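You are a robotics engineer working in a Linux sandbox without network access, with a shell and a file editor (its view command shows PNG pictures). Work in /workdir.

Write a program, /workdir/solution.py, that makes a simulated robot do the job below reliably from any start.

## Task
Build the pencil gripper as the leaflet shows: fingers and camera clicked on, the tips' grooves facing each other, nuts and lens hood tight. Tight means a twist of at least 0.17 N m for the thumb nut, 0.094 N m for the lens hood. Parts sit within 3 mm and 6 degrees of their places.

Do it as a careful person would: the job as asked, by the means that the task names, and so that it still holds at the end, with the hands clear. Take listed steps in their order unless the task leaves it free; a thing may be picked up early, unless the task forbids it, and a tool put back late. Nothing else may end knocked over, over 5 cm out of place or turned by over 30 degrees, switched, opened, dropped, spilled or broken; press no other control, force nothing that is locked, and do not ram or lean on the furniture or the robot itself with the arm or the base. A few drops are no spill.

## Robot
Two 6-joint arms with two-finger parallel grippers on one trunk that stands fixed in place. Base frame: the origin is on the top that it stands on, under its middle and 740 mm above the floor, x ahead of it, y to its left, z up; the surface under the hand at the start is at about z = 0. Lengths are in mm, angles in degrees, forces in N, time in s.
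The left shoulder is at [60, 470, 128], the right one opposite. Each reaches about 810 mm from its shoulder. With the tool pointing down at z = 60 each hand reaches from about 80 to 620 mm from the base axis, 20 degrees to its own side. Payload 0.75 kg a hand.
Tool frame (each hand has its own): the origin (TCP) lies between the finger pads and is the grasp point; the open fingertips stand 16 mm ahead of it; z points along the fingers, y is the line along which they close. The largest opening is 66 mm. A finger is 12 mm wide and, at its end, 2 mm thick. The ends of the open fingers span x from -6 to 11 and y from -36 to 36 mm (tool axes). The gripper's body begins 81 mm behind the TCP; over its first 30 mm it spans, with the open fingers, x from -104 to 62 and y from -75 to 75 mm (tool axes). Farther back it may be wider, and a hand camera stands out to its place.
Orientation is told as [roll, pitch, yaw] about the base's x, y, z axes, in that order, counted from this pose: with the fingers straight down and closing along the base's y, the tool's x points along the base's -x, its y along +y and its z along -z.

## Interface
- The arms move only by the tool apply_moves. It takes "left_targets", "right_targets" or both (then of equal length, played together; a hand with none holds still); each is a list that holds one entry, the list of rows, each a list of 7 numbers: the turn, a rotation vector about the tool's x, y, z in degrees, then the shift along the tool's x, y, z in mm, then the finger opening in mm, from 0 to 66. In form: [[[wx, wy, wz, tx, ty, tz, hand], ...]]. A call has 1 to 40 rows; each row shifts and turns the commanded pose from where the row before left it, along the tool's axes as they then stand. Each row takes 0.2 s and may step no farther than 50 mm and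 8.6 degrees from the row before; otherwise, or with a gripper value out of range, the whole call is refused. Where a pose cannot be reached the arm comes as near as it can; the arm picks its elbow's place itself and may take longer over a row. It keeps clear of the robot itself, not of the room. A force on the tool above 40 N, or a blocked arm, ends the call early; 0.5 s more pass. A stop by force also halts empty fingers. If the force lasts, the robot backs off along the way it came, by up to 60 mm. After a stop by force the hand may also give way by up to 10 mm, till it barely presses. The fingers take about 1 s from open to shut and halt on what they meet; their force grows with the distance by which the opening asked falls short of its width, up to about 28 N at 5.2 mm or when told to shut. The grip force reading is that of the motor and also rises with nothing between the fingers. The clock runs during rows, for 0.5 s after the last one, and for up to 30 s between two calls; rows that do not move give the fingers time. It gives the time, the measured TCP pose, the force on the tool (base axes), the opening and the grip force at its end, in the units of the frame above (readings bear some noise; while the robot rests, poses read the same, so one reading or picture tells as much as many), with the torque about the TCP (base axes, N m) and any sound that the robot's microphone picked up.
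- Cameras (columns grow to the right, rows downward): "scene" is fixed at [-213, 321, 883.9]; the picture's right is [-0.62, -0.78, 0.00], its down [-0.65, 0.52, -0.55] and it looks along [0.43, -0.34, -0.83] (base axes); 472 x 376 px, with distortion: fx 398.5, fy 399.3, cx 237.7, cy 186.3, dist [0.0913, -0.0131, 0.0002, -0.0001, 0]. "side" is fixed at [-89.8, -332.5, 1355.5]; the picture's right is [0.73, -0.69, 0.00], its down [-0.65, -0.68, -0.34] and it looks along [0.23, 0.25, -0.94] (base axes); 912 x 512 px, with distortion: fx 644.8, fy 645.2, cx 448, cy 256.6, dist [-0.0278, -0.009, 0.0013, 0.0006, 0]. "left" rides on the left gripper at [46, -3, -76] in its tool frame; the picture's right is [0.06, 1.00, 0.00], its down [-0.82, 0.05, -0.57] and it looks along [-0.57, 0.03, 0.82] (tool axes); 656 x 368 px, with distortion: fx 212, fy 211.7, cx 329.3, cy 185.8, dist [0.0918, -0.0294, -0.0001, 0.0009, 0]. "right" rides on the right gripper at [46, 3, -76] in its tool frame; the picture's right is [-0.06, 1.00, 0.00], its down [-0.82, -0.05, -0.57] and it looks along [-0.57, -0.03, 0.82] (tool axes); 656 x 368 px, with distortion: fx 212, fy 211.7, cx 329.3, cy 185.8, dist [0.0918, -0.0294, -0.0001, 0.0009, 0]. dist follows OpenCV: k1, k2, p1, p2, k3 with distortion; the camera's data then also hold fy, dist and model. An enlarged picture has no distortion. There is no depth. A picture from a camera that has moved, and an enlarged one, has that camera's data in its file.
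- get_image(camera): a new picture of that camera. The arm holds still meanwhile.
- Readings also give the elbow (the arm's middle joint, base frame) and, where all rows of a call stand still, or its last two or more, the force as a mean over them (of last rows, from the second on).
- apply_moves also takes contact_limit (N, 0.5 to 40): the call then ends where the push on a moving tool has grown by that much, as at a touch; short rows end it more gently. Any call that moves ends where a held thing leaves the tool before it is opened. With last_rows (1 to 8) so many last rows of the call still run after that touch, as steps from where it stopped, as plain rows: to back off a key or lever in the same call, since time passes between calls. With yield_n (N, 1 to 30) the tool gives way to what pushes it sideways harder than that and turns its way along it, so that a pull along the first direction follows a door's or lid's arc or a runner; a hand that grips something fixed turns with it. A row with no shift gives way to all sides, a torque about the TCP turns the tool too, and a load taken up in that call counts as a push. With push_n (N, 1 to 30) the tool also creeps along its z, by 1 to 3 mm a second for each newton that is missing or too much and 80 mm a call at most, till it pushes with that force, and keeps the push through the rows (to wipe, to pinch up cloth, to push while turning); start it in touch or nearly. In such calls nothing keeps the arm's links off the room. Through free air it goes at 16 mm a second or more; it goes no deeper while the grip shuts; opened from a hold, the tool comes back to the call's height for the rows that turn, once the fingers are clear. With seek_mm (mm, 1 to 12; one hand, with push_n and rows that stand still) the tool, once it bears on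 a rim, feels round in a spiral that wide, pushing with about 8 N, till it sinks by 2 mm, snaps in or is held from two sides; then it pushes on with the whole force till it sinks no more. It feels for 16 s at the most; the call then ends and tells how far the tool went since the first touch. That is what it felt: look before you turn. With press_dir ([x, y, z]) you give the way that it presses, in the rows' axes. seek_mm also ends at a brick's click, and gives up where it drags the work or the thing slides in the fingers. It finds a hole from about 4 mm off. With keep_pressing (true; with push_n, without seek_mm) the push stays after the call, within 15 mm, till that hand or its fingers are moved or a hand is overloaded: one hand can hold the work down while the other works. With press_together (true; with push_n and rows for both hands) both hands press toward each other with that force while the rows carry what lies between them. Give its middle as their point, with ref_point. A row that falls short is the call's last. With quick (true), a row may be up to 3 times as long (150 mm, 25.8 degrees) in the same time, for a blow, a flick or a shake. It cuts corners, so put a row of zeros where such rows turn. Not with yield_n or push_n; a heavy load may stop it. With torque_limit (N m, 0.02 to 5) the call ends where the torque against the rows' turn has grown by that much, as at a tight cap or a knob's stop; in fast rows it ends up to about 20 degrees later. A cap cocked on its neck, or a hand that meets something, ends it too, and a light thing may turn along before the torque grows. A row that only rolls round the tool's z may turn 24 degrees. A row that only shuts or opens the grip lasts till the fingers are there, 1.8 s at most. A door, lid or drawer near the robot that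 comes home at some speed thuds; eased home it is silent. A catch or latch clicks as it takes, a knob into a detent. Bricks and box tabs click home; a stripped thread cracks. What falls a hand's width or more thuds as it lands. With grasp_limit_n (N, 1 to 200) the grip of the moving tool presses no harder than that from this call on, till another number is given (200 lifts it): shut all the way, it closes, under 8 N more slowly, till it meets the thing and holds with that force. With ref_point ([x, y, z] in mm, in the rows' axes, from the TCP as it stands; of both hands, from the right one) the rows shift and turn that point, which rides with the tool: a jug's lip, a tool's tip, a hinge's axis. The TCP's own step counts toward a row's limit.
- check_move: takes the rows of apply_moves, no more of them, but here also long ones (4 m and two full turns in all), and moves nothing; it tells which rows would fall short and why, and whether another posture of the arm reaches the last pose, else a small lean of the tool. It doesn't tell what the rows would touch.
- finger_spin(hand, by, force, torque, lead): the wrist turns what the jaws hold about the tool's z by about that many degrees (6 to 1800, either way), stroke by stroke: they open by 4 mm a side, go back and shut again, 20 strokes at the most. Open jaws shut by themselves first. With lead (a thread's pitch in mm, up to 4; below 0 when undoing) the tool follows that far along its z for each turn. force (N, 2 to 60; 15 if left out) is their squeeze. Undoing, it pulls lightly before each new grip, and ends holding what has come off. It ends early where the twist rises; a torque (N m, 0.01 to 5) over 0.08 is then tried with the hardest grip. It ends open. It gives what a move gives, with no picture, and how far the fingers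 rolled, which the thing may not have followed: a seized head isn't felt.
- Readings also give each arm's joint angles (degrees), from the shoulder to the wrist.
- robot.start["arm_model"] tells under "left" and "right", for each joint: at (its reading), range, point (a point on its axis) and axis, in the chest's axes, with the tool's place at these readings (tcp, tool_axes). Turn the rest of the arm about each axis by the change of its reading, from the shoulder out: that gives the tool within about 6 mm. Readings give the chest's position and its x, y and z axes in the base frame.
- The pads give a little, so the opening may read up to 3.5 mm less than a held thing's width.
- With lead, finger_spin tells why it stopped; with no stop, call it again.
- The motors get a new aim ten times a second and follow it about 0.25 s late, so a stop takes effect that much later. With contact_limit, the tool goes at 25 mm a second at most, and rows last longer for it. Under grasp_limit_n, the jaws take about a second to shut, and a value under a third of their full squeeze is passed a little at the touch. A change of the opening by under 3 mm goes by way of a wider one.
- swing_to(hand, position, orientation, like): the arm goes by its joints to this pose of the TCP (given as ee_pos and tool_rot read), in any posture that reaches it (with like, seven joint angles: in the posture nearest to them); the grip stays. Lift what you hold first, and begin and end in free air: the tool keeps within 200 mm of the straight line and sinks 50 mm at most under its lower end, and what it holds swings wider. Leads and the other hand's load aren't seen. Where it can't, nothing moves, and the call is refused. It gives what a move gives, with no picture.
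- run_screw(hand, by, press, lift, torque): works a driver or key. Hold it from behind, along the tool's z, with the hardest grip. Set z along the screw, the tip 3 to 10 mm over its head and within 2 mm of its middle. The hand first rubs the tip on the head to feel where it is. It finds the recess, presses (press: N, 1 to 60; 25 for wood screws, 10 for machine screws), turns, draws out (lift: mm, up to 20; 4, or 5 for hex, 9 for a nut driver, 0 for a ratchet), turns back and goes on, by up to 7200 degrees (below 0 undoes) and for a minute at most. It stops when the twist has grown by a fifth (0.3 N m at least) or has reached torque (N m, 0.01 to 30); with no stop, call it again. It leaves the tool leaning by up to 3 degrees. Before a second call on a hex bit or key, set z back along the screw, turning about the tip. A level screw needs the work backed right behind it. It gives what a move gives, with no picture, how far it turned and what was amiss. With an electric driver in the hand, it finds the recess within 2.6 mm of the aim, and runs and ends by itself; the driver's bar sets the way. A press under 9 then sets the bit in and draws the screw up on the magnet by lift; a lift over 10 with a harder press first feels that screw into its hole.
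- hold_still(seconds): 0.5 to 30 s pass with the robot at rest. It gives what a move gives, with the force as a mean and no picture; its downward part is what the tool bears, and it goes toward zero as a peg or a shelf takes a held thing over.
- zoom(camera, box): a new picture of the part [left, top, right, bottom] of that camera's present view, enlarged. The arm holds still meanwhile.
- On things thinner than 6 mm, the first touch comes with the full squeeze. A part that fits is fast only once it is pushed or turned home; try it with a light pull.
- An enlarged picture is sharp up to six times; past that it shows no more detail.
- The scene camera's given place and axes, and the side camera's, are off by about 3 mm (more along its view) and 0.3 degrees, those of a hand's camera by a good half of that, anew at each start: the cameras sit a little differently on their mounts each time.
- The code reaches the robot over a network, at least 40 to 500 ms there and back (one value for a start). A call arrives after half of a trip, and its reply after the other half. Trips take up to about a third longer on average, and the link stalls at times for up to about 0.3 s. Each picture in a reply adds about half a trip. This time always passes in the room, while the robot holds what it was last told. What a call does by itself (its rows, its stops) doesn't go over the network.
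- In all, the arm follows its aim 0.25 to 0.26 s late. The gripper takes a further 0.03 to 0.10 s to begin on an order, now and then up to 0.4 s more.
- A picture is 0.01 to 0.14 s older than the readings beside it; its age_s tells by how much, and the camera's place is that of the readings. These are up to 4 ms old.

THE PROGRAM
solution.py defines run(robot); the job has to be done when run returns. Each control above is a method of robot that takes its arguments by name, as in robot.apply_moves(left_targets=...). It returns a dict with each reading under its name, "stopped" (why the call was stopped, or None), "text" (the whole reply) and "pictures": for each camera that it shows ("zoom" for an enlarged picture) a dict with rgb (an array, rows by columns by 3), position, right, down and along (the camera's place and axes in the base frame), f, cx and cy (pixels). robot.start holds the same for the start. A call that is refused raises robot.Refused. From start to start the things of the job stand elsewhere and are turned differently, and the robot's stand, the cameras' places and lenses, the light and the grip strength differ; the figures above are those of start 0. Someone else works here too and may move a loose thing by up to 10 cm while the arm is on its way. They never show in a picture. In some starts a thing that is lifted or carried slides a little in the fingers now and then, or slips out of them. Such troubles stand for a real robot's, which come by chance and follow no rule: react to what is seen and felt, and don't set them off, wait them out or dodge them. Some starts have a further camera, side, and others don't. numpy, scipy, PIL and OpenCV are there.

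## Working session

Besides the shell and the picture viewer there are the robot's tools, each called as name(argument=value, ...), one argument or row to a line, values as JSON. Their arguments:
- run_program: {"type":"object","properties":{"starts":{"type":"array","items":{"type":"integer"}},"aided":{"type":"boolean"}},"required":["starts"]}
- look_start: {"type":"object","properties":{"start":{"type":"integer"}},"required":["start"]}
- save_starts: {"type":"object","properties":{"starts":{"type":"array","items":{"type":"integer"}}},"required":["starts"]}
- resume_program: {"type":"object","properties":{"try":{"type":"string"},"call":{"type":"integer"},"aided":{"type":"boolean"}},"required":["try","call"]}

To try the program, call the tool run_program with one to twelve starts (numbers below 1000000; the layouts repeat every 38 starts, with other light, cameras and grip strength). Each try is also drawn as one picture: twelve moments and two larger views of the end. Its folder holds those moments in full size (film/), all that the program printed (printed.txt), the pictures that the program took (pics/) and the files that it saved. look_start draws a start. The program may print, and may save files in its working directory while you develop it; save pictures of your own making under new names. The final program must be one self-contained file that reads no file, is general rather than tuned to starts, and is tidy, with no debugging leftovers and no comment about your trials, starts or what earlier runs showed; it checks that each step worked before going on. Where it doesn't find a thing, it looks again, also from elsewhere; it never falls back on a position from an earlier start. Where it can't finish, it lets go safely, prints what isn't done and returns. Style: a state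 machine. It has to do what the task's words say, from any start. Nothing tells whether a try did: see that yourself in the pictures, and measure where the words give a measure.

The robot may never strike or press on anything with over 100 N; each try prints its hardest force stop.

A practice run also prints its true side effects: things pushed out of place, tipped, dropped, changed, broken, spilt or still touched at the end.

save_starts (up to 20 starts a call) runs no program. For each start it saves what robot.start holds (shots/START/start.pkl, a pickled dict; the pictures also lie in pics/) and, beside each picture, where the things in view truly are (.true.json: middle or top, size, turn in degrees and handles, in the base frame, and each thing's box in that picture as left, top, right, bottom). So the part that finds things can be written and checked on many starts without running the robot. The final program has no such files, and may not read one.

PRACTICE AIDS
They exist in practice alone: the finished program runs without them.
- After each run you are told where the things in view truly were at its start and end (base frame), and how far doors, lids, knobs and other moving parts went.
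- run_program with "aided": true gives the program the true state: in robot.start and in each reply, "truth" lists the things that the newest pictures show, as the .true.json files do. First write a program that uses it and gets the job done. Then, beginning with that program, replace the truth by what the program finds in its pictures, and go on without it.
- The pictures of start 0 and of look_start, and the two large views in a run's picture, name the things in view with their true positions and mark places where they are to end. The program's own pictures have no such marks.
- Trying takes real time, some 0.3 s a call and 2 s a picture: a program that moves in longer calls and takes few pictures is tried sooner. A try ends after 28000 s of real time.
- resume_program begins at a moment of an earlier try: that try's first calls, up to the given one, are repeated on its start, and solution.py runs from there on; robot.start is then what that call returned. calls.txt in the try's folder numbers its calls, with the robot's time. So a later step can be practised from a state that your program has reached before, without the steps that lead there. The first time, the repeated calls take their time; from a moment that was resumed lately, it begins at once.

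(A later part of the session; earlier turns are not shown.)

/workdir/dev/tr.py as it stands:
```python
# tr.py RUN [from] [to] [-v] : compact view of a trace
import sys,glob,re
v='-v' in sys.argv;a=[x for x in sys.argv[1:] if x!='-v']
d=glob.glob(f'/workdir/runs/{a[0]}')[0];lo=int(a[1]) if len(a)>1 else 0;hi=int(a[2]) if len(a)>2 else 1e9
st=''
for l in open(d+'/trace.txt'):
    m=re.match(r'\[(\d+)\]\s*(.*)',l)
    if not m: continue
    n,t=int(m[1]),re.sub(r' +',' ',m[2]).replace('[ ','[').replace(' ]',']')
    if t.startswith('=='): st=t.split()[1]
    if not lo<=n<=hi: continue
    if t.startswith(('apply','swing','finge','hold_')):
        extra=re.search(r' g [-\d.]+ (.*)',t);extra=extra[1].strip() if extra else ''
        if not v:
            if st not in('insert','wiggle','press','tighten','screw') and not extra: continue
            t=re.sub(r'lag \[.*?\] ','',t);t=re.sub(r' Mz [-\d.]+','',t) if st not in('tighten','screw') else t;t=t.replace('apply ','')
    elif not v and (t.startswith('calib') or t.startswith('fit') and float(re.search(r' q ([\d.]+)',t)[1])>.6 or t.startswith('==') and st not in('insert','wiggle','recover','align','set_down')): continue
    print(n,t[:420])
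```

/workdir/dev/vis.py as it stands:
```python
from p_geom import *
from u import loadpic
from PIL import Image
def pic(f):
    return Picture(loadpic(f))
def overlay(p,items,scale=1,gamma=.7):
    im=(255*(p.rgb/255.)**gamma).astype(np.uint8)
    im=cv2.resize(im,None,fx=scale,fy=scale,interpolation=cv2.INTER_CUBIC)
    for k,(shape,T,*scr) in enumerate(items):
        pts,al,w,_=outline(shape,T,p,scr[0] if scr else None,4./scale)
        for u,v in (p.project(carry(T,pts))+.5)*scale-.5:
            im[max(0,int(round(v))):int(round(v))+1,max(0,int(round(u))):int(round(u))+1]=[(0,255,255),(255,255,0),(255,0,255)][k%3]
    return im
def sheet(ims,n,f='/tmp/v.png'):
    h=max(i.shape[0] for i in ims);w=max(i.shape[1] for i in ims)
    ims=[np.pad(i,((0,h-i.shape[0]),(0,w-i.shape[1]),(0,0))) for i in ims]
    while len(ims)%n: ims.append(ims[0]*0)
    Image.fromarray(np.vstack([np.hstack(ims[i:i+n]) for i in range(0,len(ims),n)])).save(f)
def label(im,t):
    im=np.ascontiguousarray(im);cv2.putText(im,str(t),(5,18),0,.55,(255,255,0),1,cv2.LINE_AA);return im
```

View /workdir/dev/leaflet.png

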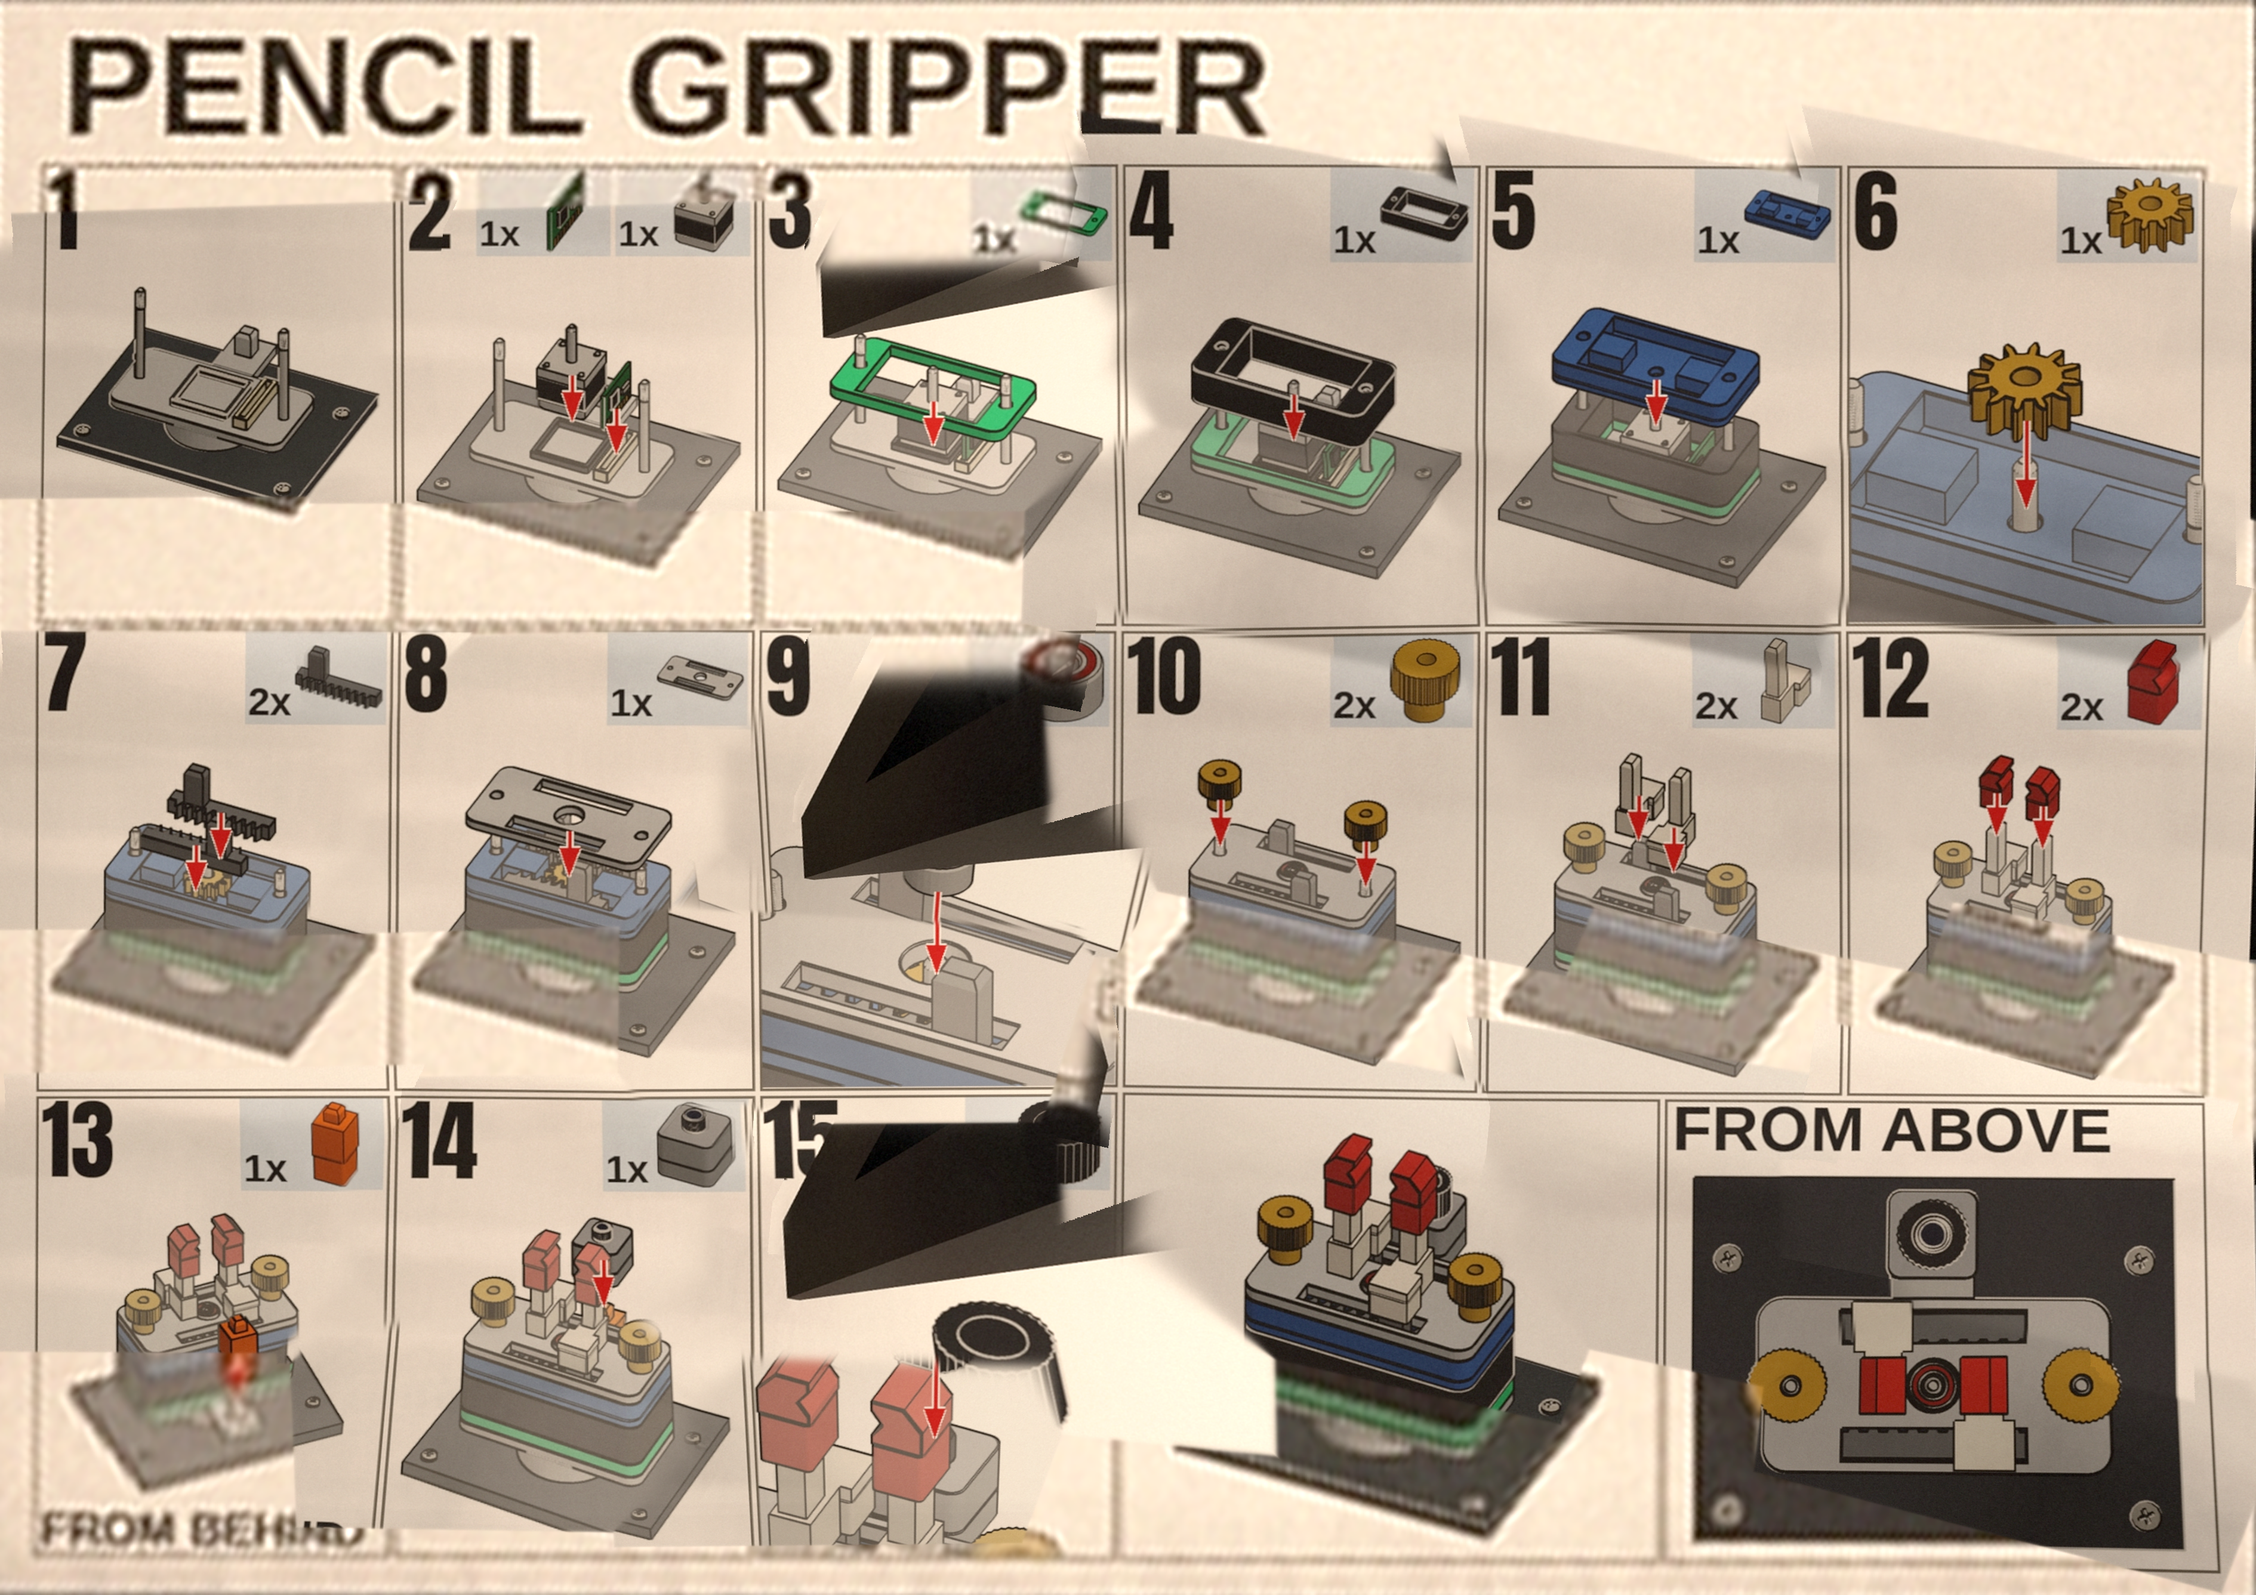

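```bash
cd /workdir/dev; python tr.py 023_start2 70 165 | cut -c1-260
```

```text
74 fit left base q 0.51 n 540 f 799 moved [0.16 -0.15 0.1 -0.05 -0.12 0.01] 
81 fit left base q 0.51 n 543 f 800 moved [0.26 0.02 0.17 -0.06 -0.04 -0.04] 
85 fit left base q 0.52 n 547 f 801 moved [0.04 0.07 0.14 -0.01 -0.04 -0.03] 
85 == insert 0 cpu 72
85 part vs seat [-0.86 -0.34 12.99 -0.08 0.19 -0.02] in hand [-2.3 0.07 1.08 -0.27 1.77 0.15]
86 l 3 [318.3 27.8 60.7] F [-1. 1.8 2.4] h 33.9 w 34.6 g 31.7 
87 l 6 [318.8 27. 54.8] F [3.7 -6. 4.7] h 27.9 w 34.6 g 32.1 
87 part vs seat [-1.5 -0.53 -0.07 -0.02 0.26 -0.01] in hand [-2.3 0.07 1.08 -0.27 1.77 0.15]
88 l 5 [318.9 26.9 54.6] F [4.2 -7. 14.8] h 27.7 w 34.6 g 32.2 
88 part vs seat [-1.69 -0.63 -0.3 -0.18 0.51 0.04] in hand [-2.3 0.07 1.08 -0.27 1.77 0.15]
93 fit left base q 0.44 n 688 f 821 moved [-0.01 -0.18 -0.01 -0.14 0.01 -0.03] 
93 fit left driver board q 0.43 n 192 f 821 moved [1.95 -1.3 0.24 2.63 1.41 0.22] 
93 MOUNTED driver board [1.44 -1.28 -0.98 2. 1.18 0.19] base [318.08 1.93 0.01] 89.96
93 plan right motor [453. -30. 0.] tilt 0 cost 2.1 lean 16 w 29.8 open 43.8 37.8 yaw 41 
97 plan right motor [453. -30. 0.] tilt 0 cost 1.6 lean 16 w 29.8 open 43.8 37.8 yaw 41 
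105 fit right base q 0.51 n 251 f 212 moved [-0.28 -0.08 0.73 0.06 0.01 0.15] 
105 == align 1 cpu 74
112 fit right base q 0.47 n 371 f 400 moved [-0.3 0.06 0.36 0.02 0.03 0.06] 
116 fit right base q 0.48 n 360 f 399 moved [-0.32 -0.06 0.52 0.02 0.04 0.03] 
122 fit right base q 0.47 n 365 f 400 moved [-0.26 0.05 0.34 0.02 0.05 0.05] 
122 == insert 1 cpu 75
122 part vs seat [0.87 -0.77 10.77 0.02 0.14 0.14] in hand [1.15 0.05 0.99 0.3 -0.02 0.03]
123 r 3 [318.4 2.1 69.2] F [-2.4 -2.6 8.4] h 38.9 w 29.4 g 32.0 
124 r 3 [318.4 2.2 69.2] F [-3. -4.4 6.4] h 38.9 w 29.4 g 31.9 
125 r 6 [319.1 3.5 69.2] F [1.7 2.6 15.5] h 38.8 w 29.4 g 32.3 
125 == wiggle 1 cpu 75 2.0
126 r 20 [319.9 0.3 68.7] F [-3. -7.4 2.4] h 38.4 w 29.4 g 32.3 
127 r 6 [319.9 1.7 68.6] F [0.7 -1.8 13.2] h 38.3 w 29.4 g 31.7 
127 == wiggle 1 cpu 75 3.0
128 r 20 [320.1 0.7 68.5] F [-0.4 -4.5 4.5] h 38.2 w 29.4 g 32.4 
129 r 6 [320.1 1.7 68.6] F [2.8 1.4 15.7] h 38.3 w 29.4 g 32.0 
129 == wiggle 1 cpu 75 4.0
130 r 20 [318.9 0.8 67.9] F [-5. -9.7 1.4] h 37.5 w 29.4 g 31.7 
131 r 6 [319.8 2.2 67.7] F [2.6 1.7 15.] h 37.4 w 29.4 g 31.7 
131 == recover 1 cpu 75 the motor does not go in
136 fit right base q 0.53 n 247 f 212 moved [-0.09 0.09 0.43 0.03 0.05 -0.01] 
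136 == align 1 cpu 76
141 fit right base q 0.46 n 362 f 401 moved [-0.31 0.01 0.31 0.04 -0.02 0.] 
147 fit right base q 0.47 n 358 f 401 moved [-0.17 0.14 0.23 0.05 -0.03 0.09] 
147 == insert 1 cpu 76
147 part vs seat [1.14 -0.52 10.81 -0.09 -0.52 0.26] in hand [1.59 0.1 1.09 0.47 -1.09 0.08]
148 r 3 [318.5 0.5 63.4] F [-0.9 -2.1 3.6] h 33.1 w 29.4 g 32.1 
149 r 3 [318.5 0.2 62.8] F [-0.6 -2.1 3.8] h 32.6 w 29.4 g 31.6 
150 r 6 [318.7 -0.3 61.7] F [1.5 -1.6 16.2] h 31.4 w 29.4 g 31.9 
151 r 6 [318.7 -0.2 61.7] F [1.1 -2.3 15.5] h 31.4 w 29.4 g 32.1 
151 == wiggle 1 cpu 77 2.0
152 r 20 [319. -0.1 61.7] F [-1.8 -7.5 6.5] h 31.5 w 29.4 g 31.3 
153 r 6 [319. -0.2 61.5] F [0.6 -3.7 14.9] h 31.3 w 29.4 g 32.0 
153 == wiggle 1 cpu 77 3.0
154 r 20 [318.7 -0. 61.7] F [-4.9 -11.4 3.6] h 31.4 w 29.4 g 31.7 
155 r 6 [318.8 -0.1 61.6] F [-0.8 -5.6 12.6] h 31.3 w 29.4 g 32.0 
155 == wiggle 1 cpu 77 4.0
156 r 20 [319.1 -0. 61.7] F [-4.7 -11.1 2.5] h 31.4 w 29.4 g 31.6 
157 r 6 [319.1 -0. 61.4] F [1. -2.6 17.2] h 31.2 w 29.4 g 31.5 
157 == recover 1 cpu 77 the motor does not go in
162 fit right base q 0.53 n 246 f 212 moved [-0.1 0.08 0.31 0.02 -0.01 -0.04] 
162 == align 1 cpu 77
```

```bash
cd /workdir/dev; cat ov.py; ls ../runs/023_start2 | grep ov_ | sed -n 10,50p | tr '\n' ' '; python ov.py 023_start2 3 0.8 'ov_0085*' 'ov_0093*' 'ov_0122*' 'ov_0147*'
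```

```text
# ov.py RUN COLS SCALE pattern... : montage of overlay jpgs (patterns match file names)
from vis import *
import glob,sys
d=glob.glob(f'../runs/{sys.argv[1]}')[0];F=[]
for p in sys.argv[4:]: F+=sorted(glob.glob(f'{d}/ov_*{p}*'))
sc=float(sys.argv[3])
sheet([label(cv2.resize(np.array(Image.open(f)),None,fx=sc,fy=sc,interpolation=cv2.INTER_AREA),f.split('/ov_')[-1][:-4]) for f in F],int(sys.argv[2]))
print(len(F))
ov_0048_010_pan.jpg ov_0050_011_base.jpg ov_0052_012_base.jpg ov_0055_013_base.jpg ov_0057_014_base.jpg ov_0059_015_board.jpg ov_0068_016_board.jpg ov_0068_017_base.jpg ov_0074_018_board.jpg ov_0074_019_base.jpg ov_0081_020_board.jpg ov_0081_021_base.jpg ov_0085_022_board.jpg ov_0085_023_base.jpg ov_0093_024_base.jpg ov_0093_025_board.jpg ov_0096_026_motor.jpg ov_0096_027_hood.jpg ov_0096_028_pinion.jpg ov_0105_029_motor.jpg ov_0105_030_base.jpg ov_0112_031_motor.jpg ov_0112_032_base.jpg ov_0116_033_motor.jpg ov_0116_034_base.jpg ov_0122_035_motor.jpg ov_0122_036_base.jpg ov_0136_037_motor.jpg ov_0136_038_base.jpg ov_0141_039_motor.jpg ov_0141_040_base.jpg ov_0147_041_motor.jpg ov_0147_042_base.jpg ov_0162_043_motor.jpg ov_0162_044_base.jpg ov_0167_045_motor.jpg ov_0167_046_base.jpg ov_0175_047_base.jpg ov_0175_048_motor.jpg ov_0178_049_ring.jpg ov_0188_050_ring.jpg Traceback (most recent call last):
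  File "/workdir/dev/ov.py", line 7, in <module>
    sheet([label(cv2.resize(np.array(Image.open(f)),None,fx=sc,fy=sc,interpolation=cv2.INTER_AREA),f.split('/ov_')[-1][:-4]) for f in F],int(sys.argv[2]))
    ~~~~~^^^^^^^^^^^^^^^^^^^^^^^^^^^^^^^^^^^^^^^^^^^^^^^^^^^^^^^^^^^^^^^^^^^^^^^^^^^^^^^^^^^^^^^^^^^^^^^^^^^^^^^^^^^^^^^^^^^^^^^^^^^^^^^^^^^^^^^^^^^^^^^^^
  File "/workdir/dev/vis.py", line 15, in sheet
    h=max(i.shape[0] for i in ims);w=max(i.shape[1] for i in ims)
ValueError: max() iterable argument is empty
```

View /tmp/v.png

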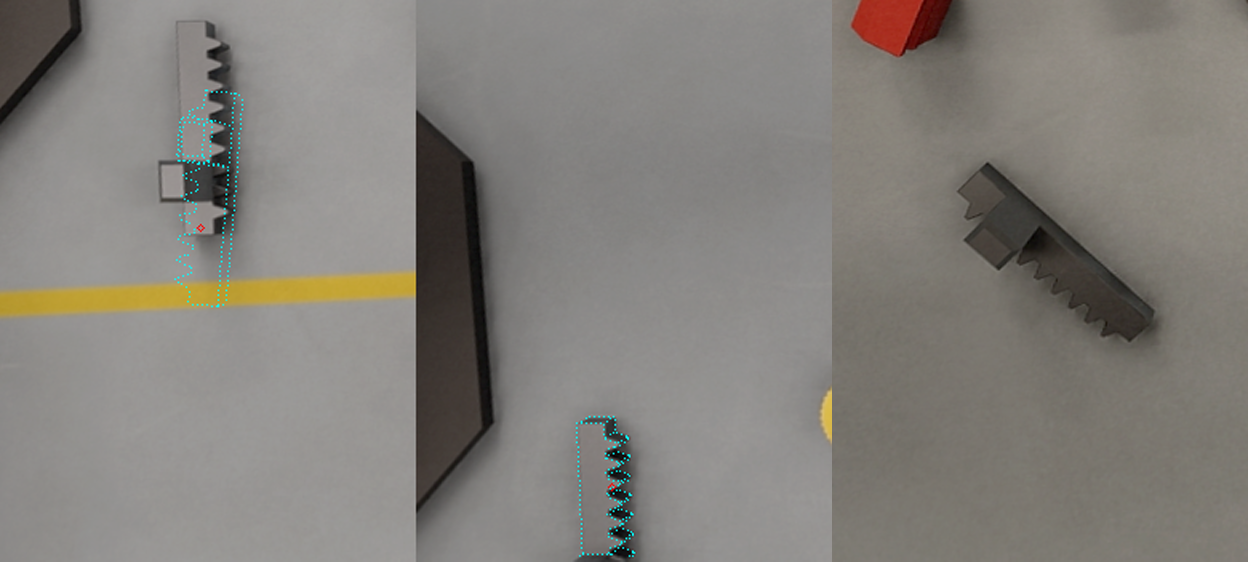

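```bash
cd /workdir/dev; python ov.py 023_start2 3 1 '085_0*board' '093_0*board' '122_0*motor' '122_0*base' '147_0*motor' '175_0*motor'
```

```text
6
```

View /tmp/v.png

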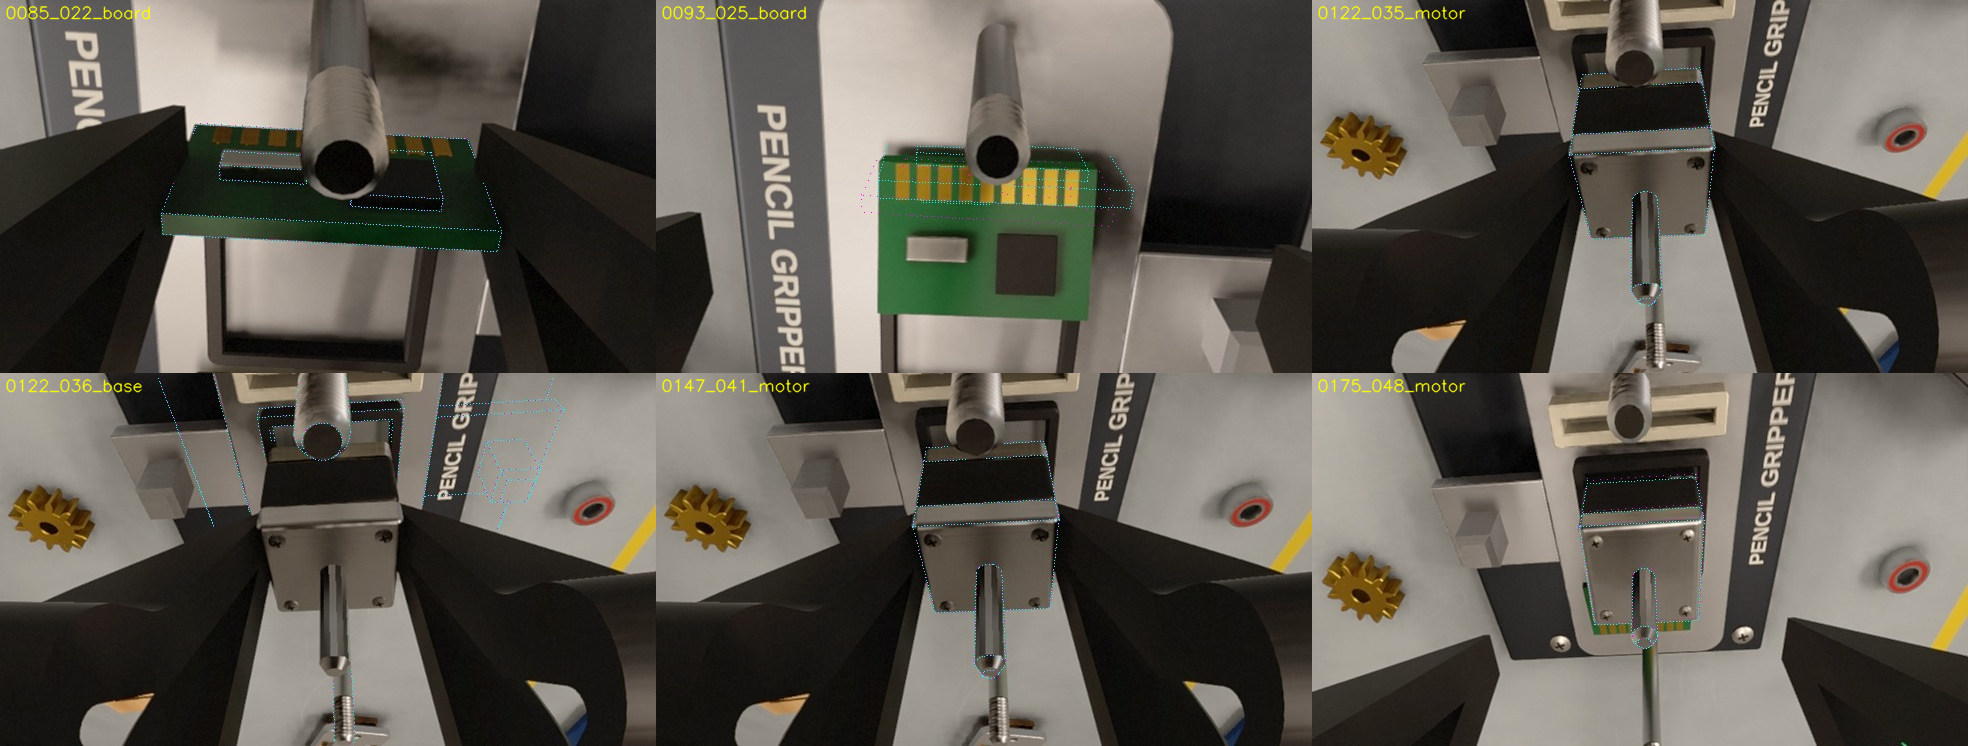

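```bash
cd /workdir/runs; for s in 1 2 3 4 5 6 7 8 9 10 11 12; do echo -n "$s: "; grep -m1 MOUNTED 023_start$s/trace.txt | sed 's/.*base/base/'; grep "fit .* base" 023_start$s/trace.txt | head -4 | awk '{printf "%s ", $6}'; echo; done; cd ../dev; python tr.py 023_start4 85 150 | cut -c1-230 | head -70
```

```text
1: base [321.96 102.34   0.  ] -89.69
0.80 0.85 0.88 0.90 
2: base [318.08   1.93   0.01] 89.96
0.62 0.59 0.58 0.56 
3: base [321.98 -47.97   0.01] -89.60
0.83 0.83 0.80 0.88 
4: base [266.63  42.43   0.01] -91.29
0.81 0.86 0.84 0.87 
5: base [317.98 102.86   0.  ] -89.50
0.76 0.84 0.83 0.81 
6: base [274.43 -48.09  -0.  ] -90.56
0.87 0.83 0.82 0.84 
7: base [321.51   2.04  -0.  ] -89.66
0.83 0.85 0.83 0.86 
8: base [320.05  -0.72   0.01] -90.55
0.81 0.88 0.77 0.83 
9: base [328.88   0.11   0.  ] -89.67
0.81 0.82 0.84 0.89 
10: base [317.27 -51.32  -0.  ] -90.74
0.88 0.84 0.78 0.84 
11: base [318.05  -1.49   0.01] -90.75
0.78 0.78 0.78 0.83 
12: base [316.13   0.47   0.01] -89.48
0.74 0.78 0.80 0.82 
87 plan right motor [224. -88. -0.] tilt 0 cost 0.7 lean 0 w 29.8 open 43.8 37.8 yaw 19 
96 == align 1 cpu 56
114 == insert 1 cpu 57
114 part vs seat [-0.66 0.12 9.37 1.15 -0.01 -0.1] in hand [0.67 -0.1 0.79 0.25 -0.18 -0.14]
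115 r 3 [266.7 41.2 57.1] F [-2.9 -7.1 0.2] h 27.9 w 29.3 g 29.5 
115 part vs seat [0.63 -0.45 -0.13 0.69 -0.99 -0.05] in hand [0.67 -0.1 0.79 0.25 -0.18 -0.14]
116 r 5 [267.1 41. 56.9] F [6.2 15.6 2.4] h 27.8 w 29.3 g 28.9 
116 part vs seat [0.07 -0.33 -0.25 0.05 0.43 0.09] in hand [0.67 -0.1 0.79 0.25 -0.18 -0.14]
121 MOUNTED motor [-0.51 -0.03 -0.25 0.61 1.3 0.29] base [267.29 43.57 0.01] -91.19
121 plan left light ring [19. 316. 0.] tilt 0 cost 2.2 lean 16 w 56 open 66.0 64 yaw -74 
125 plan left light ring [18. 315. 0.] tilt 0 cost 1.7 lean 16 w 56 open 66.0 64 yaw -74 
134 LOOSE fit light ring [8.94 3.64 -6.2 2.99 -17.18 4.64]
134 fit left light ring q 0.39 n 301 f 212 moved [8.94 3.64 -6.2 2.99 -17.18 4.64] 
134 == recover 2 cpu 60 the light ring is not seen in the hand
139 fit left light ring q 0.42 n 327 f 212 moved [7.82 4.37 -7.25 5.79 -13.58 3.58] 
139 == recover 2 cpu 60 the light ring is not seen in the hand
144 fit left light ring q 0.39 n 300 f 212 moved [8.89 4.27 -6.59 7.18 -17.24 5.17] 
144 == recover 2 cpu 61 the light ring is not seen in the hand
147 plan left light ring [267. 45. 115.] tilt 0 cost 1.1 lean 16 w 56 open None 64 yaw 89 
149 fit left light ring q 0.39 n 341 f 212 moved [8.38 -2.15 -3.81 0.29 -13.74 -2.87] 
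149 == recover 2 cpu 62 the light ring is not seen in the hand
```

```bash
cd /workdir/dev; python tr.py 023_start4 150 260 | cut -c1-200 | head -60; python ov.py 023_start4 3 1 '124_0*ring' '134_0*ring' '149_0*ring' '16?_0*ring' 
```

```text
152 plan left light ring [266. 42. 117.] tilt 0 cost 1.1 lean 16 w 56 open None 64 yaw -92 
154 fit left light ring q 0.39 n 343 f 212 moved [7.46 -2.73 -1.61 1.61 -16.86 -3.72] 
154 == recover 2 cpu 62 the light ring is not seen in the hand
157 plan left light ring [266. 45. 114.] tilt 0 cost 1.1 lean 16 w 56 open None 64 yaw -91 
159 LOOSE fit light ring [-7.03 -4.92 -18.89 1.63 -9.78 -1.37]
159 fit left light ring q 0.40 n 289 f 212 moved [-7.03 -4.92 -18.89 1.63 -9.78 -1.37] 
159 == recover 2 cpu 63 the light ring is not seen in the hand
162 plan left light ring [266. 45. 108.] tilt 0 cost 4.8 lean 16 w 56 open None 66.0 yaw -92 RELAY [165. 0. 0.]
164 fit left light ring q 0.55 n 367 f 212 moved [-4.6 0.76 -2.51 2.19 15.7 -0.91] 
164 plan left light ring [163. -6. 19.] tilt 16 cost 4.3 lean 32 w 56 open None 64 yaw -90 
167 LOOSE fit light ring [2.9 -0.55 2.51 -1.82 6.15 1.32]
167 plan left light ring [267. 42. 107.] tilt 6 cost 5.3 lean 38 w 56 open None 64 yaw 91 
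169 == align 2 cpu 66
172 == insert 2 cpu 66
172 part vs seat [0.43 0.13 69.25 0.13 -0.08 -0.15] in hand [0.02 -0.02 0.08 -0.05 0.03 -0.]
173 l 3 [267.9 56.4 108.6] F [-1.7 2.6 3.5] h 92.9 w 54.7 g 28.5 
174 l 3 [267.7 56.4 105.4] F [-1.8 2.2 1.9] h 89.6 w 54.7 g 29.0 
175 l 6 [268.2 57.1 96.7] F [0.8 -0.5 3.5] h 81.0 w 54.7 g 28.6 
176 l 6 [267.8 56.9 87.4] F [1.1 -0.1 3.6] h 71.7 w 54.7 g 29.0 
177 l 6 [267.8 56.9 79.8] F [0.8 -0.6 3.8] h 64.1 w 54.7 g 29.0 
178 l 6 [267.9 56.8 71.] F [0.1 1. 4.2] h 55.4 w 54.7 g 28.4 
179 l 6 [268.1 56.8 62.4] F [1. 2.3 4.6] h 46.7 w 54.7 g 28.3 
180 l 6 [268.1 56.9 53.9] F [0.6 2. 4.5] h 38.2 w 54.7 g 28.7 
181 l 6 [267.9 56.8 46.2] F [0.8 2.9 6.6] h 30.5 w 54.7 g 28.4 
182 l 6 [268.1 56.7 43.5] F [0.6 6.8 12.3] h 27.9 w 54.7 g 28.9 
182 part vs seat [0.47 0.63 -0.1 -0.01 -0.18 0.13] in hand [0.02 -0.02 0.08 -0.05 0.03 -0.]
183 l 5 [268.1 56.7 43.4] F [-1.1 9.5 16.1] h 27.9 w 54.7 g 28.9 
183 part vs seat [0.61 0.64 -0.16 -0.01 -0.43 0.14] in hand [0.02 -0.02 0.08 -0.05 0.03 -0.]
188 MOUNTED light ring [0.41 0.25 0.59 -0.05 0.02 -0.05] base [267.06 44.29 0.01] -91.19
188 plan right motor shell [324. -95. 0.] tilt 0 cost 1.6 lean 8 w 56 open 66.0 64 yaw -12 
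192 plan right motor shell [324. -95. 0.] tilt 0 cost 1.1 lean 8 w 56 open 66.0 64 yaw -12 
202 == align 3 cpu 68
221 == insert 3 cpu 70
221 part vs seat [0.03 0.43 61.06 0.48 0.29 0.13] in hand [-0.24 0.23 -0.19 0.75 -0.03 -0.09]
222 r 3 [267.5 40.2 115.5] F [-4. -11.1 -2.9] h 89.2 w 55.2 g 28.9 
223 r 6 [267.4 40.5 106.8] F [7.1 14.2 1.1] h 80.6 w 55.2 g 28.6 
224 r 6 [267.6 40.1 105.4] F [4.3 10.2 5.1] h 79.3 w 55.2 g 28.6 
225 r 6 [267.5 40.2 105.1] F [-0.3 -3.3 9.8] h 79.0 w 55.2 g 28.7 
225 == wiggle 3 cpu 70 2.0
226 r 20 [268.2 40.1 101.9] F [-6.2 -13.2 -3.2] h 75.8 w 55.2 g 28.5 
227 r 6 [267.6 40.2 94.3] F [6.2 13.5 0.6] h 68.1 w 55.2 g 28.5 
228 r 6 [267.2 39.5 85.2] F [1.8 3.6 3.] h 59.0 w 55.2 g 28.1 
229 r 6 [267.4 40. 77.7] F [1.3 2.8 3.] h 51.6 w 55.2 g 28.9 
230 r 6 [267.4 39.6 69.6] F [2.4 4.1 3.2] h 43.5 w 55.2 g 28.8 
231 r 6 [267.6 39.9 62.7] F [1. 1.3 5.4] h 36.5 w 55.2 g 28.8 
231 part vs seat [0.3 -0.4 0.52 -0.08 -0.07 -0.15] in hand [-0.24 0.23 -0.19 0.75 -0.03 -0.09]
232 r 5 [267.7 40.4 62.] F [3. 4.3 15.] h 35.9 w 55.2 g 28.7 
232 part vs seat [0.9 -0.53 -0.1 -0.17 -0.28 -0.16] in hand [-0.24 0.23 -0.19 0.75 -0.03 -0.09]
237 MOUNTED motor shell [-0.64 0.14 0.15 0.43 0.08 -0.13] base [267.46 43.88 0.01] -91.12
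237 plan left jaw guide [485. 359. -0.] tilt 0 cost 0.5 lean 0 w 56 open 66.0 64 yaw 29 
241 plan left jaw guide [485. 359. -0.] tilt 0 cost 0.0 lean 0 w 56 open 66.0 64 yaw 29 
249 fit left base q 0.00 n 0 f 212 moved [0. 0. 0. 0. 0. 0.] 
249 fit left motor shell q 0.00 n 0 f 212 moved [0. 0. 0. 0. 0. 0.] 
249 == align 4 cpu 72
253 fit left base q 0.00 n 0 f 212 moved [0. 0. 0. 0. 0. 0.] 
253 fit left motor shell q 0.00 n 0 f 212 moved [0. 0. 0. 0. 0. 0.] 
253 == insert 4 cpu 72
253 part vs seat [0.4 0.27 36.53 0.29 -0.04 -0.06] in hand [-0.48 -0.02 0.32 0.05 0.04 -0.05]
254 l 3 [267.2 41.1 110.3] F [-0.2 0.3 1.3] h 90.6 w 55.7 g 28.5 
255 l 6 [267.7 41.5 101.8] F [1.3 -4.6 0.8] h 82.2 w 55.7 g 29.1 
6
```

View /tmp/v.png

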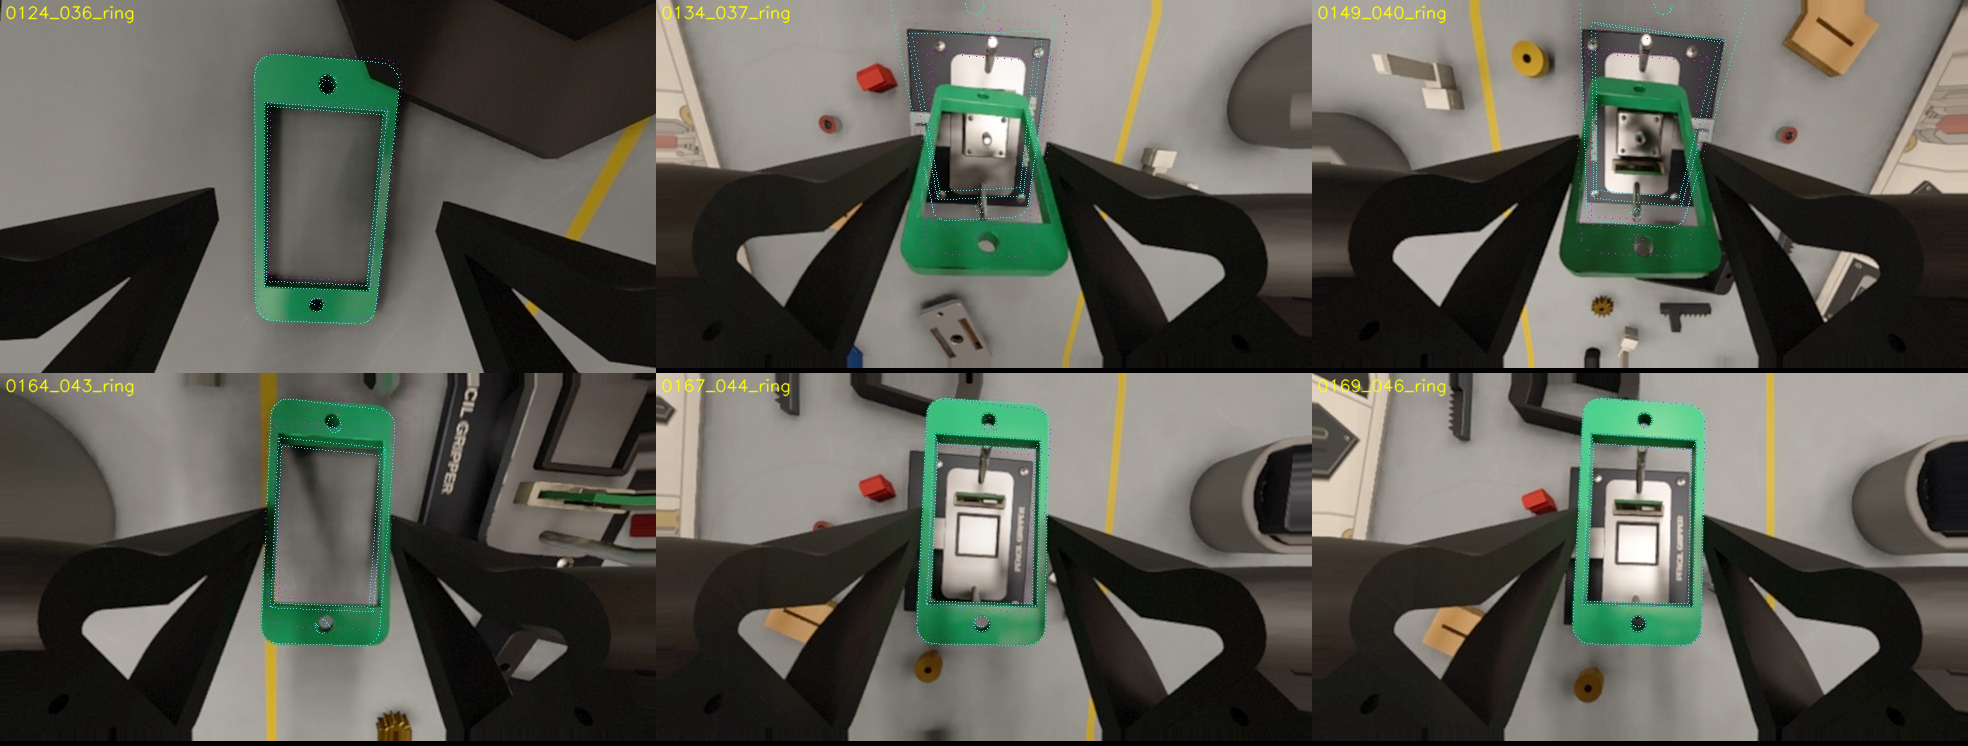

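```bash
cd /workdir/dev; python tr.py 023_start3 318 345 -v | cut -c1-250 | head -50; echo; python tr.py 023_start8 320 336 -v | cut -c1-250 | head -40
```

```text
318 apply r 23 [375.5 -439.1 291.1] lag [-0.37 -1.33 -0.29 0.18 0.3 0.02] F [8.1 1.1 3.9] Mz -0.01 w 65.5 g 0.1 
319 apply l 21 [374.3 254.5 75.5] lag [0.31 -0.02 -0.05 -0.23 -0.14 -0.07] F [0.6 0. 3.4] Mz -0.01 w 63.6 g 0.1 
320 fit left slotted cover q 0.74 n 465 f 339 moved [0.03 -0.32 -0.35 -0.2 0.13 0.17] score 0.74[0.74 0.9 0.88 1.]
321 == grasp 8 cpu 86
321 plan left slotted cover [374. 260. 12.] tilt 0 cost 1.9 lean 16 w 56 open 66.0 64 yaw -93 
322 apply l 4 [373.9 254.1 70.6] lag [0.29 -0.05 0.08 -0.31 -0.36 0.56] F [0.8 -0.5 3.4] Mz 0.07 w 63.6 g 0.0 
323 apply l 8 [372.9 253.8 33.4] lag [0.15 0.1 -0.05 -0.31 -0.4 0.47] F [2.2 -0.3 3.2] Mz 0.03 w 63.6 g 0.0 
324 apply l 3 [373.6 252.8 30.8] lag [-0.26 0.18 -0.46 -0.1 -0.15 0.14] F [-1. -0.2 3.] Mz 0.08 w 63.6 g 0.1 
325 apply l 3 [374.2 254.4 30.4] lag [-0.04 -1.27 -0.42 -0.12 0.03 0.13] F [1.3 -1.7 -1.2] Mz -0.04 w 63.6 g 0.1 
326 apply l 1 [374.2 254.4 30.5] lag [0.06 -1.26 -0.42 -0.09 0.01 0.06] F [3.3 -3.1 -0.8] Mz -0.08 w 63.6 g 0.2 
327 apply l 3 [374. 254.1 30.5] lag [0.06 -1.25 -0.41 -0.17 0.02 0.07] F [0.1 0.2 -0.3] Mz -0.1 w 55.0 g 32.7 
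328 apply l 5 [374.7 253.4 56.] lag [0.09 -2.34 -0.45 -0.04 -0.19 -0.15] F [1.2 -1.2 -5.4] h 37.4 Mz -0.02 w 55.0 g 33.2 
328 == carry 8 cpu 86
329 apply l 40 [338.1 -10.4 142.2] lag [2.48 2.6 -1.85 2.51 -4.05 22.14] F [-5.7 10.5 -2.8] h 123.2 Mz -0.06 w 55.0 g 32.7 
330 apply l 12 [320.5 -42.3 127.5] lag [0.15 -0.22 -0.26 -0.1 -0.15 0.13] F [-0.3 1.1 1.8] h 108.9 Mz -0.02 w 1.3 g 0.0 stopped in row 12 (left hand): the held thing left the tool; the commanded pose is now the measured one
330 == recover 8 cpu 86 a move was stopped
330 == back_off 8 cpu 86
331 apply l 1 [322.3 -42.6 129.3] lag [0.08 -1.22 -0.04 0.29 -0.06 -0.38] F [2.4 -3.6 -1.8] h 110.7 Mz -0.02 w 0.0 g 21.9 
332 apply l 3 [322.4 -42.8 129.7] lag [0.08 -1.17 -0.06 0.3 0.05 -0.38] F [4.7 -7.8 0.5] h 111.2 Mz -0.05 w 0.0 g 21.1 
333 apply l 1 [323.6 -43.1 131.8] lag [0.05 -1.19 -0.04 0.21 -0.15 -0.28] F [-2. 2.5 -4.2] Mz 0.01 w 0.0 g 21.4 
334 apply l 3 [324.2 -43.2 133.3] lag [0.06 -1.16 0.18 0.33 -0.26 -0.27] F [-0.8 1.8 -3.6] Mz 0.03 w 61.1 g 0.0 
335 apply l 9 [326. -43.1 188.1] lag [0.07 0.9 -0.49 0.27 0.44 -0.15] F [-7.1 12.4 -6.3] Mz -0.02 w 61.1 g 0.1 
335 == choose 8 cpu 86
335 == search 8 cpu 86
336 swing l 0 [325.6 -42.5 190.4] lag [0.06 0.88 0.01 0.26 -0.15 -0.24] F [-6.7 11.5 -5.1] Mz 0.0 w 61.1 g 0.2 
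337 apply l 34 [378.4 440.9 289.7] lag [-0.08 -1.91 0.24 -0.05 0.02 -0.08] F [8.1 -1.3 3.2] Mz 0.0 w 61.1 g 0.1 
338 apply r 20 [279.9 -91.5 293.3] lag [0.25 -0.5 -1.05 -0.46 0.38 0.37] F [-5.1 -9.1 -7.2] Mz 0.01 w 65.5 g 0.1 
342 apply r 5 [232.3 -92.6 299.3] lag [0.36 -2.39 0.05 -0.12 -0.07 0.64] F [5.3 8.9 4.6] Mz -0.02 w 65.5 g 0.1 
345 things [('base', 321, -48, 0.82), ('post', 280, 51, 0.88), ('finger', 194, -59, 0.76), ('finger', 114, -44, 0.79), ('camera', 246, -369, 0.85), ('tip', 337, -163, 0.84), ('tip', 291, -323, 0.77), ('nut', 240, -266, 0.89), ('hood', 402, -167, 0.89
345 == choose 8 cpu 103
345 == recover 8 cpu 103 no way was found to take the slotted cover to its seat
345 == choose 8 cpu 103
345 == recover 8 cpu 104 no way was found to take the slotted cover to its seat
345 == choose 8 cpu 104
345 == recover 8 cpu 104 no way was found to take the slotted cover to its seat
345 == choose 8 cpu 104
345 == recover 8 cpu 104 no way was found to take the slotted cover to its seat
345 == choose 8 cpu 104
345 == recover 8 cpu 104 no way was found to take the slotted cover to its seat
345 == choose 8 cpu 104
345 == recover 8 cpu 104 no way was found to take the slotted cover to its seat
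345 == choose 8 cpu 104
345 == recover 8 cpu 105 no way was found to take the slotted cover to its seat
345 == choose 8 cpu 105
345 == recover 8 cpu 105 no way was found to take the slotted cover to its seat
345 == choose 8 cpu 105
345 == recover 8 cpu 105 no way was found to take the slotted cover to its seat
345 == choose 8 cpu 105
345 == recover 8 cpu 105 no way was found to take the slotted cover to its seat
345 == choose 8 cpu 105

320 apply r 3 [302.3 -19.3 145.1] lag [-0.09 -2.63 -0.76 0.18 0.35 -0.11] F [2.6 4.3 -2.7] Mz 0.0 w 65.6 g 0.0 
321 fit right base q 0.85 n 206 f 451 moved [0.18 0.14 -0.05 -0.02 -0. 0.06] 
321 fit right toothed jaw q 0.84 n 225 f 451 moved [2.01 -0.65 -0.25 -0.28 -0.43 0.12] 
321 MOUNTED toothed jaw [2.89 -0.85 -0.59 -0.19 -0.21 0.1] base [320.13 -0.89 -0.] -90.55
321 calib right [-0.43 0.13 0.27 0.1 0.91 -2.65] [0.07 0.69 0.47 -0.04 -0.26 -0.04] [-3.36 -0.34 -2.32 -0.05 -0.04 0.01] [-0.15 -0.12 -0.01 -0.01 0.03 -0.02]
321 == choose 8 cpu 79
321 == approach 8 cpu 79
321 plan left slotted cover [332. 232. 12.] tilt 0 cost 1.3 lean 8 w 56 open 66.0 64 yaw -97 
322 apply r 34 [376.5 -441.1 289.3] lag [-0.19 -1.92 -0.06 0.02 0.15 -0.29] F [7.4 1.3 3.] Mz 0.0 w 65.6 g 0.0 
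323 apply l 22 [330.7 230.5 75.2] lag [-0.03 0.04 0.27 0.06 -0.83 -0.5] F [1. -0.2 3.8] Mz -0.04 w 63.6 g 0.1 
324 fit left slotted cover q 0.70 n 437 f 372 moved [-0.08 -0.06 0.07 -0.24 0.03 0.06] score 0.70[0.7 0.83 0.88 0.88]
324 fit left camera post q 0.74 n 378 f 372 moved [-0.06 0.56 0.76 0.14 0.06 0.14] score 0.63[0.74 0.65 0.88 1.]
325 == grasp 8 cpu 80
325 plan left slotted cover [332. 232. 12.] tilt 0 cost 0.8 lean 8 w 56 open 66.0 64 yaw -97 
326 apply l 4 [332.1 230.7 71.1] lag [-0.31 0.07 0.37 -0.01 -0.85 -0.57] F [0.4 -0.8 3.4] Mz -0.01 w 63.6 g 0.0 
327 apply l 8 [332.7 230.4 33.1] lag [-0.16 -0.09 0.52 0.3 -0.82 -0.56] F [1.1 -0.4 3.1] Mz -0.04 w 63.6 g 0.1 
328 apply l 3 [332.3 230.6 31.3] lag [-0.15 0.08 0. 0.06 -0.7 -0.06] F [-1.7 0.6 2.4] Mz -0.06 w 63.6 g 0.0 
329 apply l 1 [332.6 230.9 31.2] lag [-0.12 -1.18 -0.03 0.2 -0.27 -0.33] F [4. -2.7 -0.9] Mz -0.06 w 63.6 g 0.1 
330 apply l 3 [332.2 230.8 31.1] lag [-0.19 -1.15 -0.08 0.22 -0.25 -0.42] F [3.3 -2.1 -0.1] Mz 0.03 w 55.2 g 23.0 
331 apply l 5 [332. 232. 56.2] lag [-0.11 -1.8 -0.52 0.23 -0.24 -0.25] F [0.7 0. -5.2] h 37.1 Mz 0.04 w 55.2 g 22.5 
331 == carry 8 cpu 80
332 apply l 18 [320.6 -1.9 128.7] lag [0.06 -0.37 -0.34 0.03 -0.09 0.06] F [-6.2 10.5 -2.8] h 109.6 Mz -0.04 w 8.8 g 0.0 stopped in row 18 (left hand): the held thing left the tool; the commanded pose is now the measured one
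332 == recover 8 cpu 80 a move was stopped
332 == back_off 8 cpu 80
333 apply l 1 [321. -2.4 127.8] lag [-0.09 -1.07 -0.23 -0.01 0.06 -0.04] F [7. -12. 1.4] h 108.7 Mz 0.0 w 0.0 g 17.8 
334 apply l 3 [321.2 -2.2 127.9] lag [-0.05 -1.05 -0.24 -0.04 0.06 -0.03] F [6.9 -11.6 1.6] h 108.8 Mz -0.03 w 0.0 g 18.5 
335 apply l 1 [321.3 -2.1 128.2] lag [-0.14 -1.01 -0.09 0.11 -0.27 -0.24] F [5.5 -8.7 0.8] Mz -0.02 w 0.0 g 17.5 
336 apply l 3 [321.7 -2.5 127.5] lag [-0. -0.98 -0.29 -0.21 0.11 0.07] F [4.7 -8.2 0.3] Mz 0.01 w 61.4 g 0.1 
```

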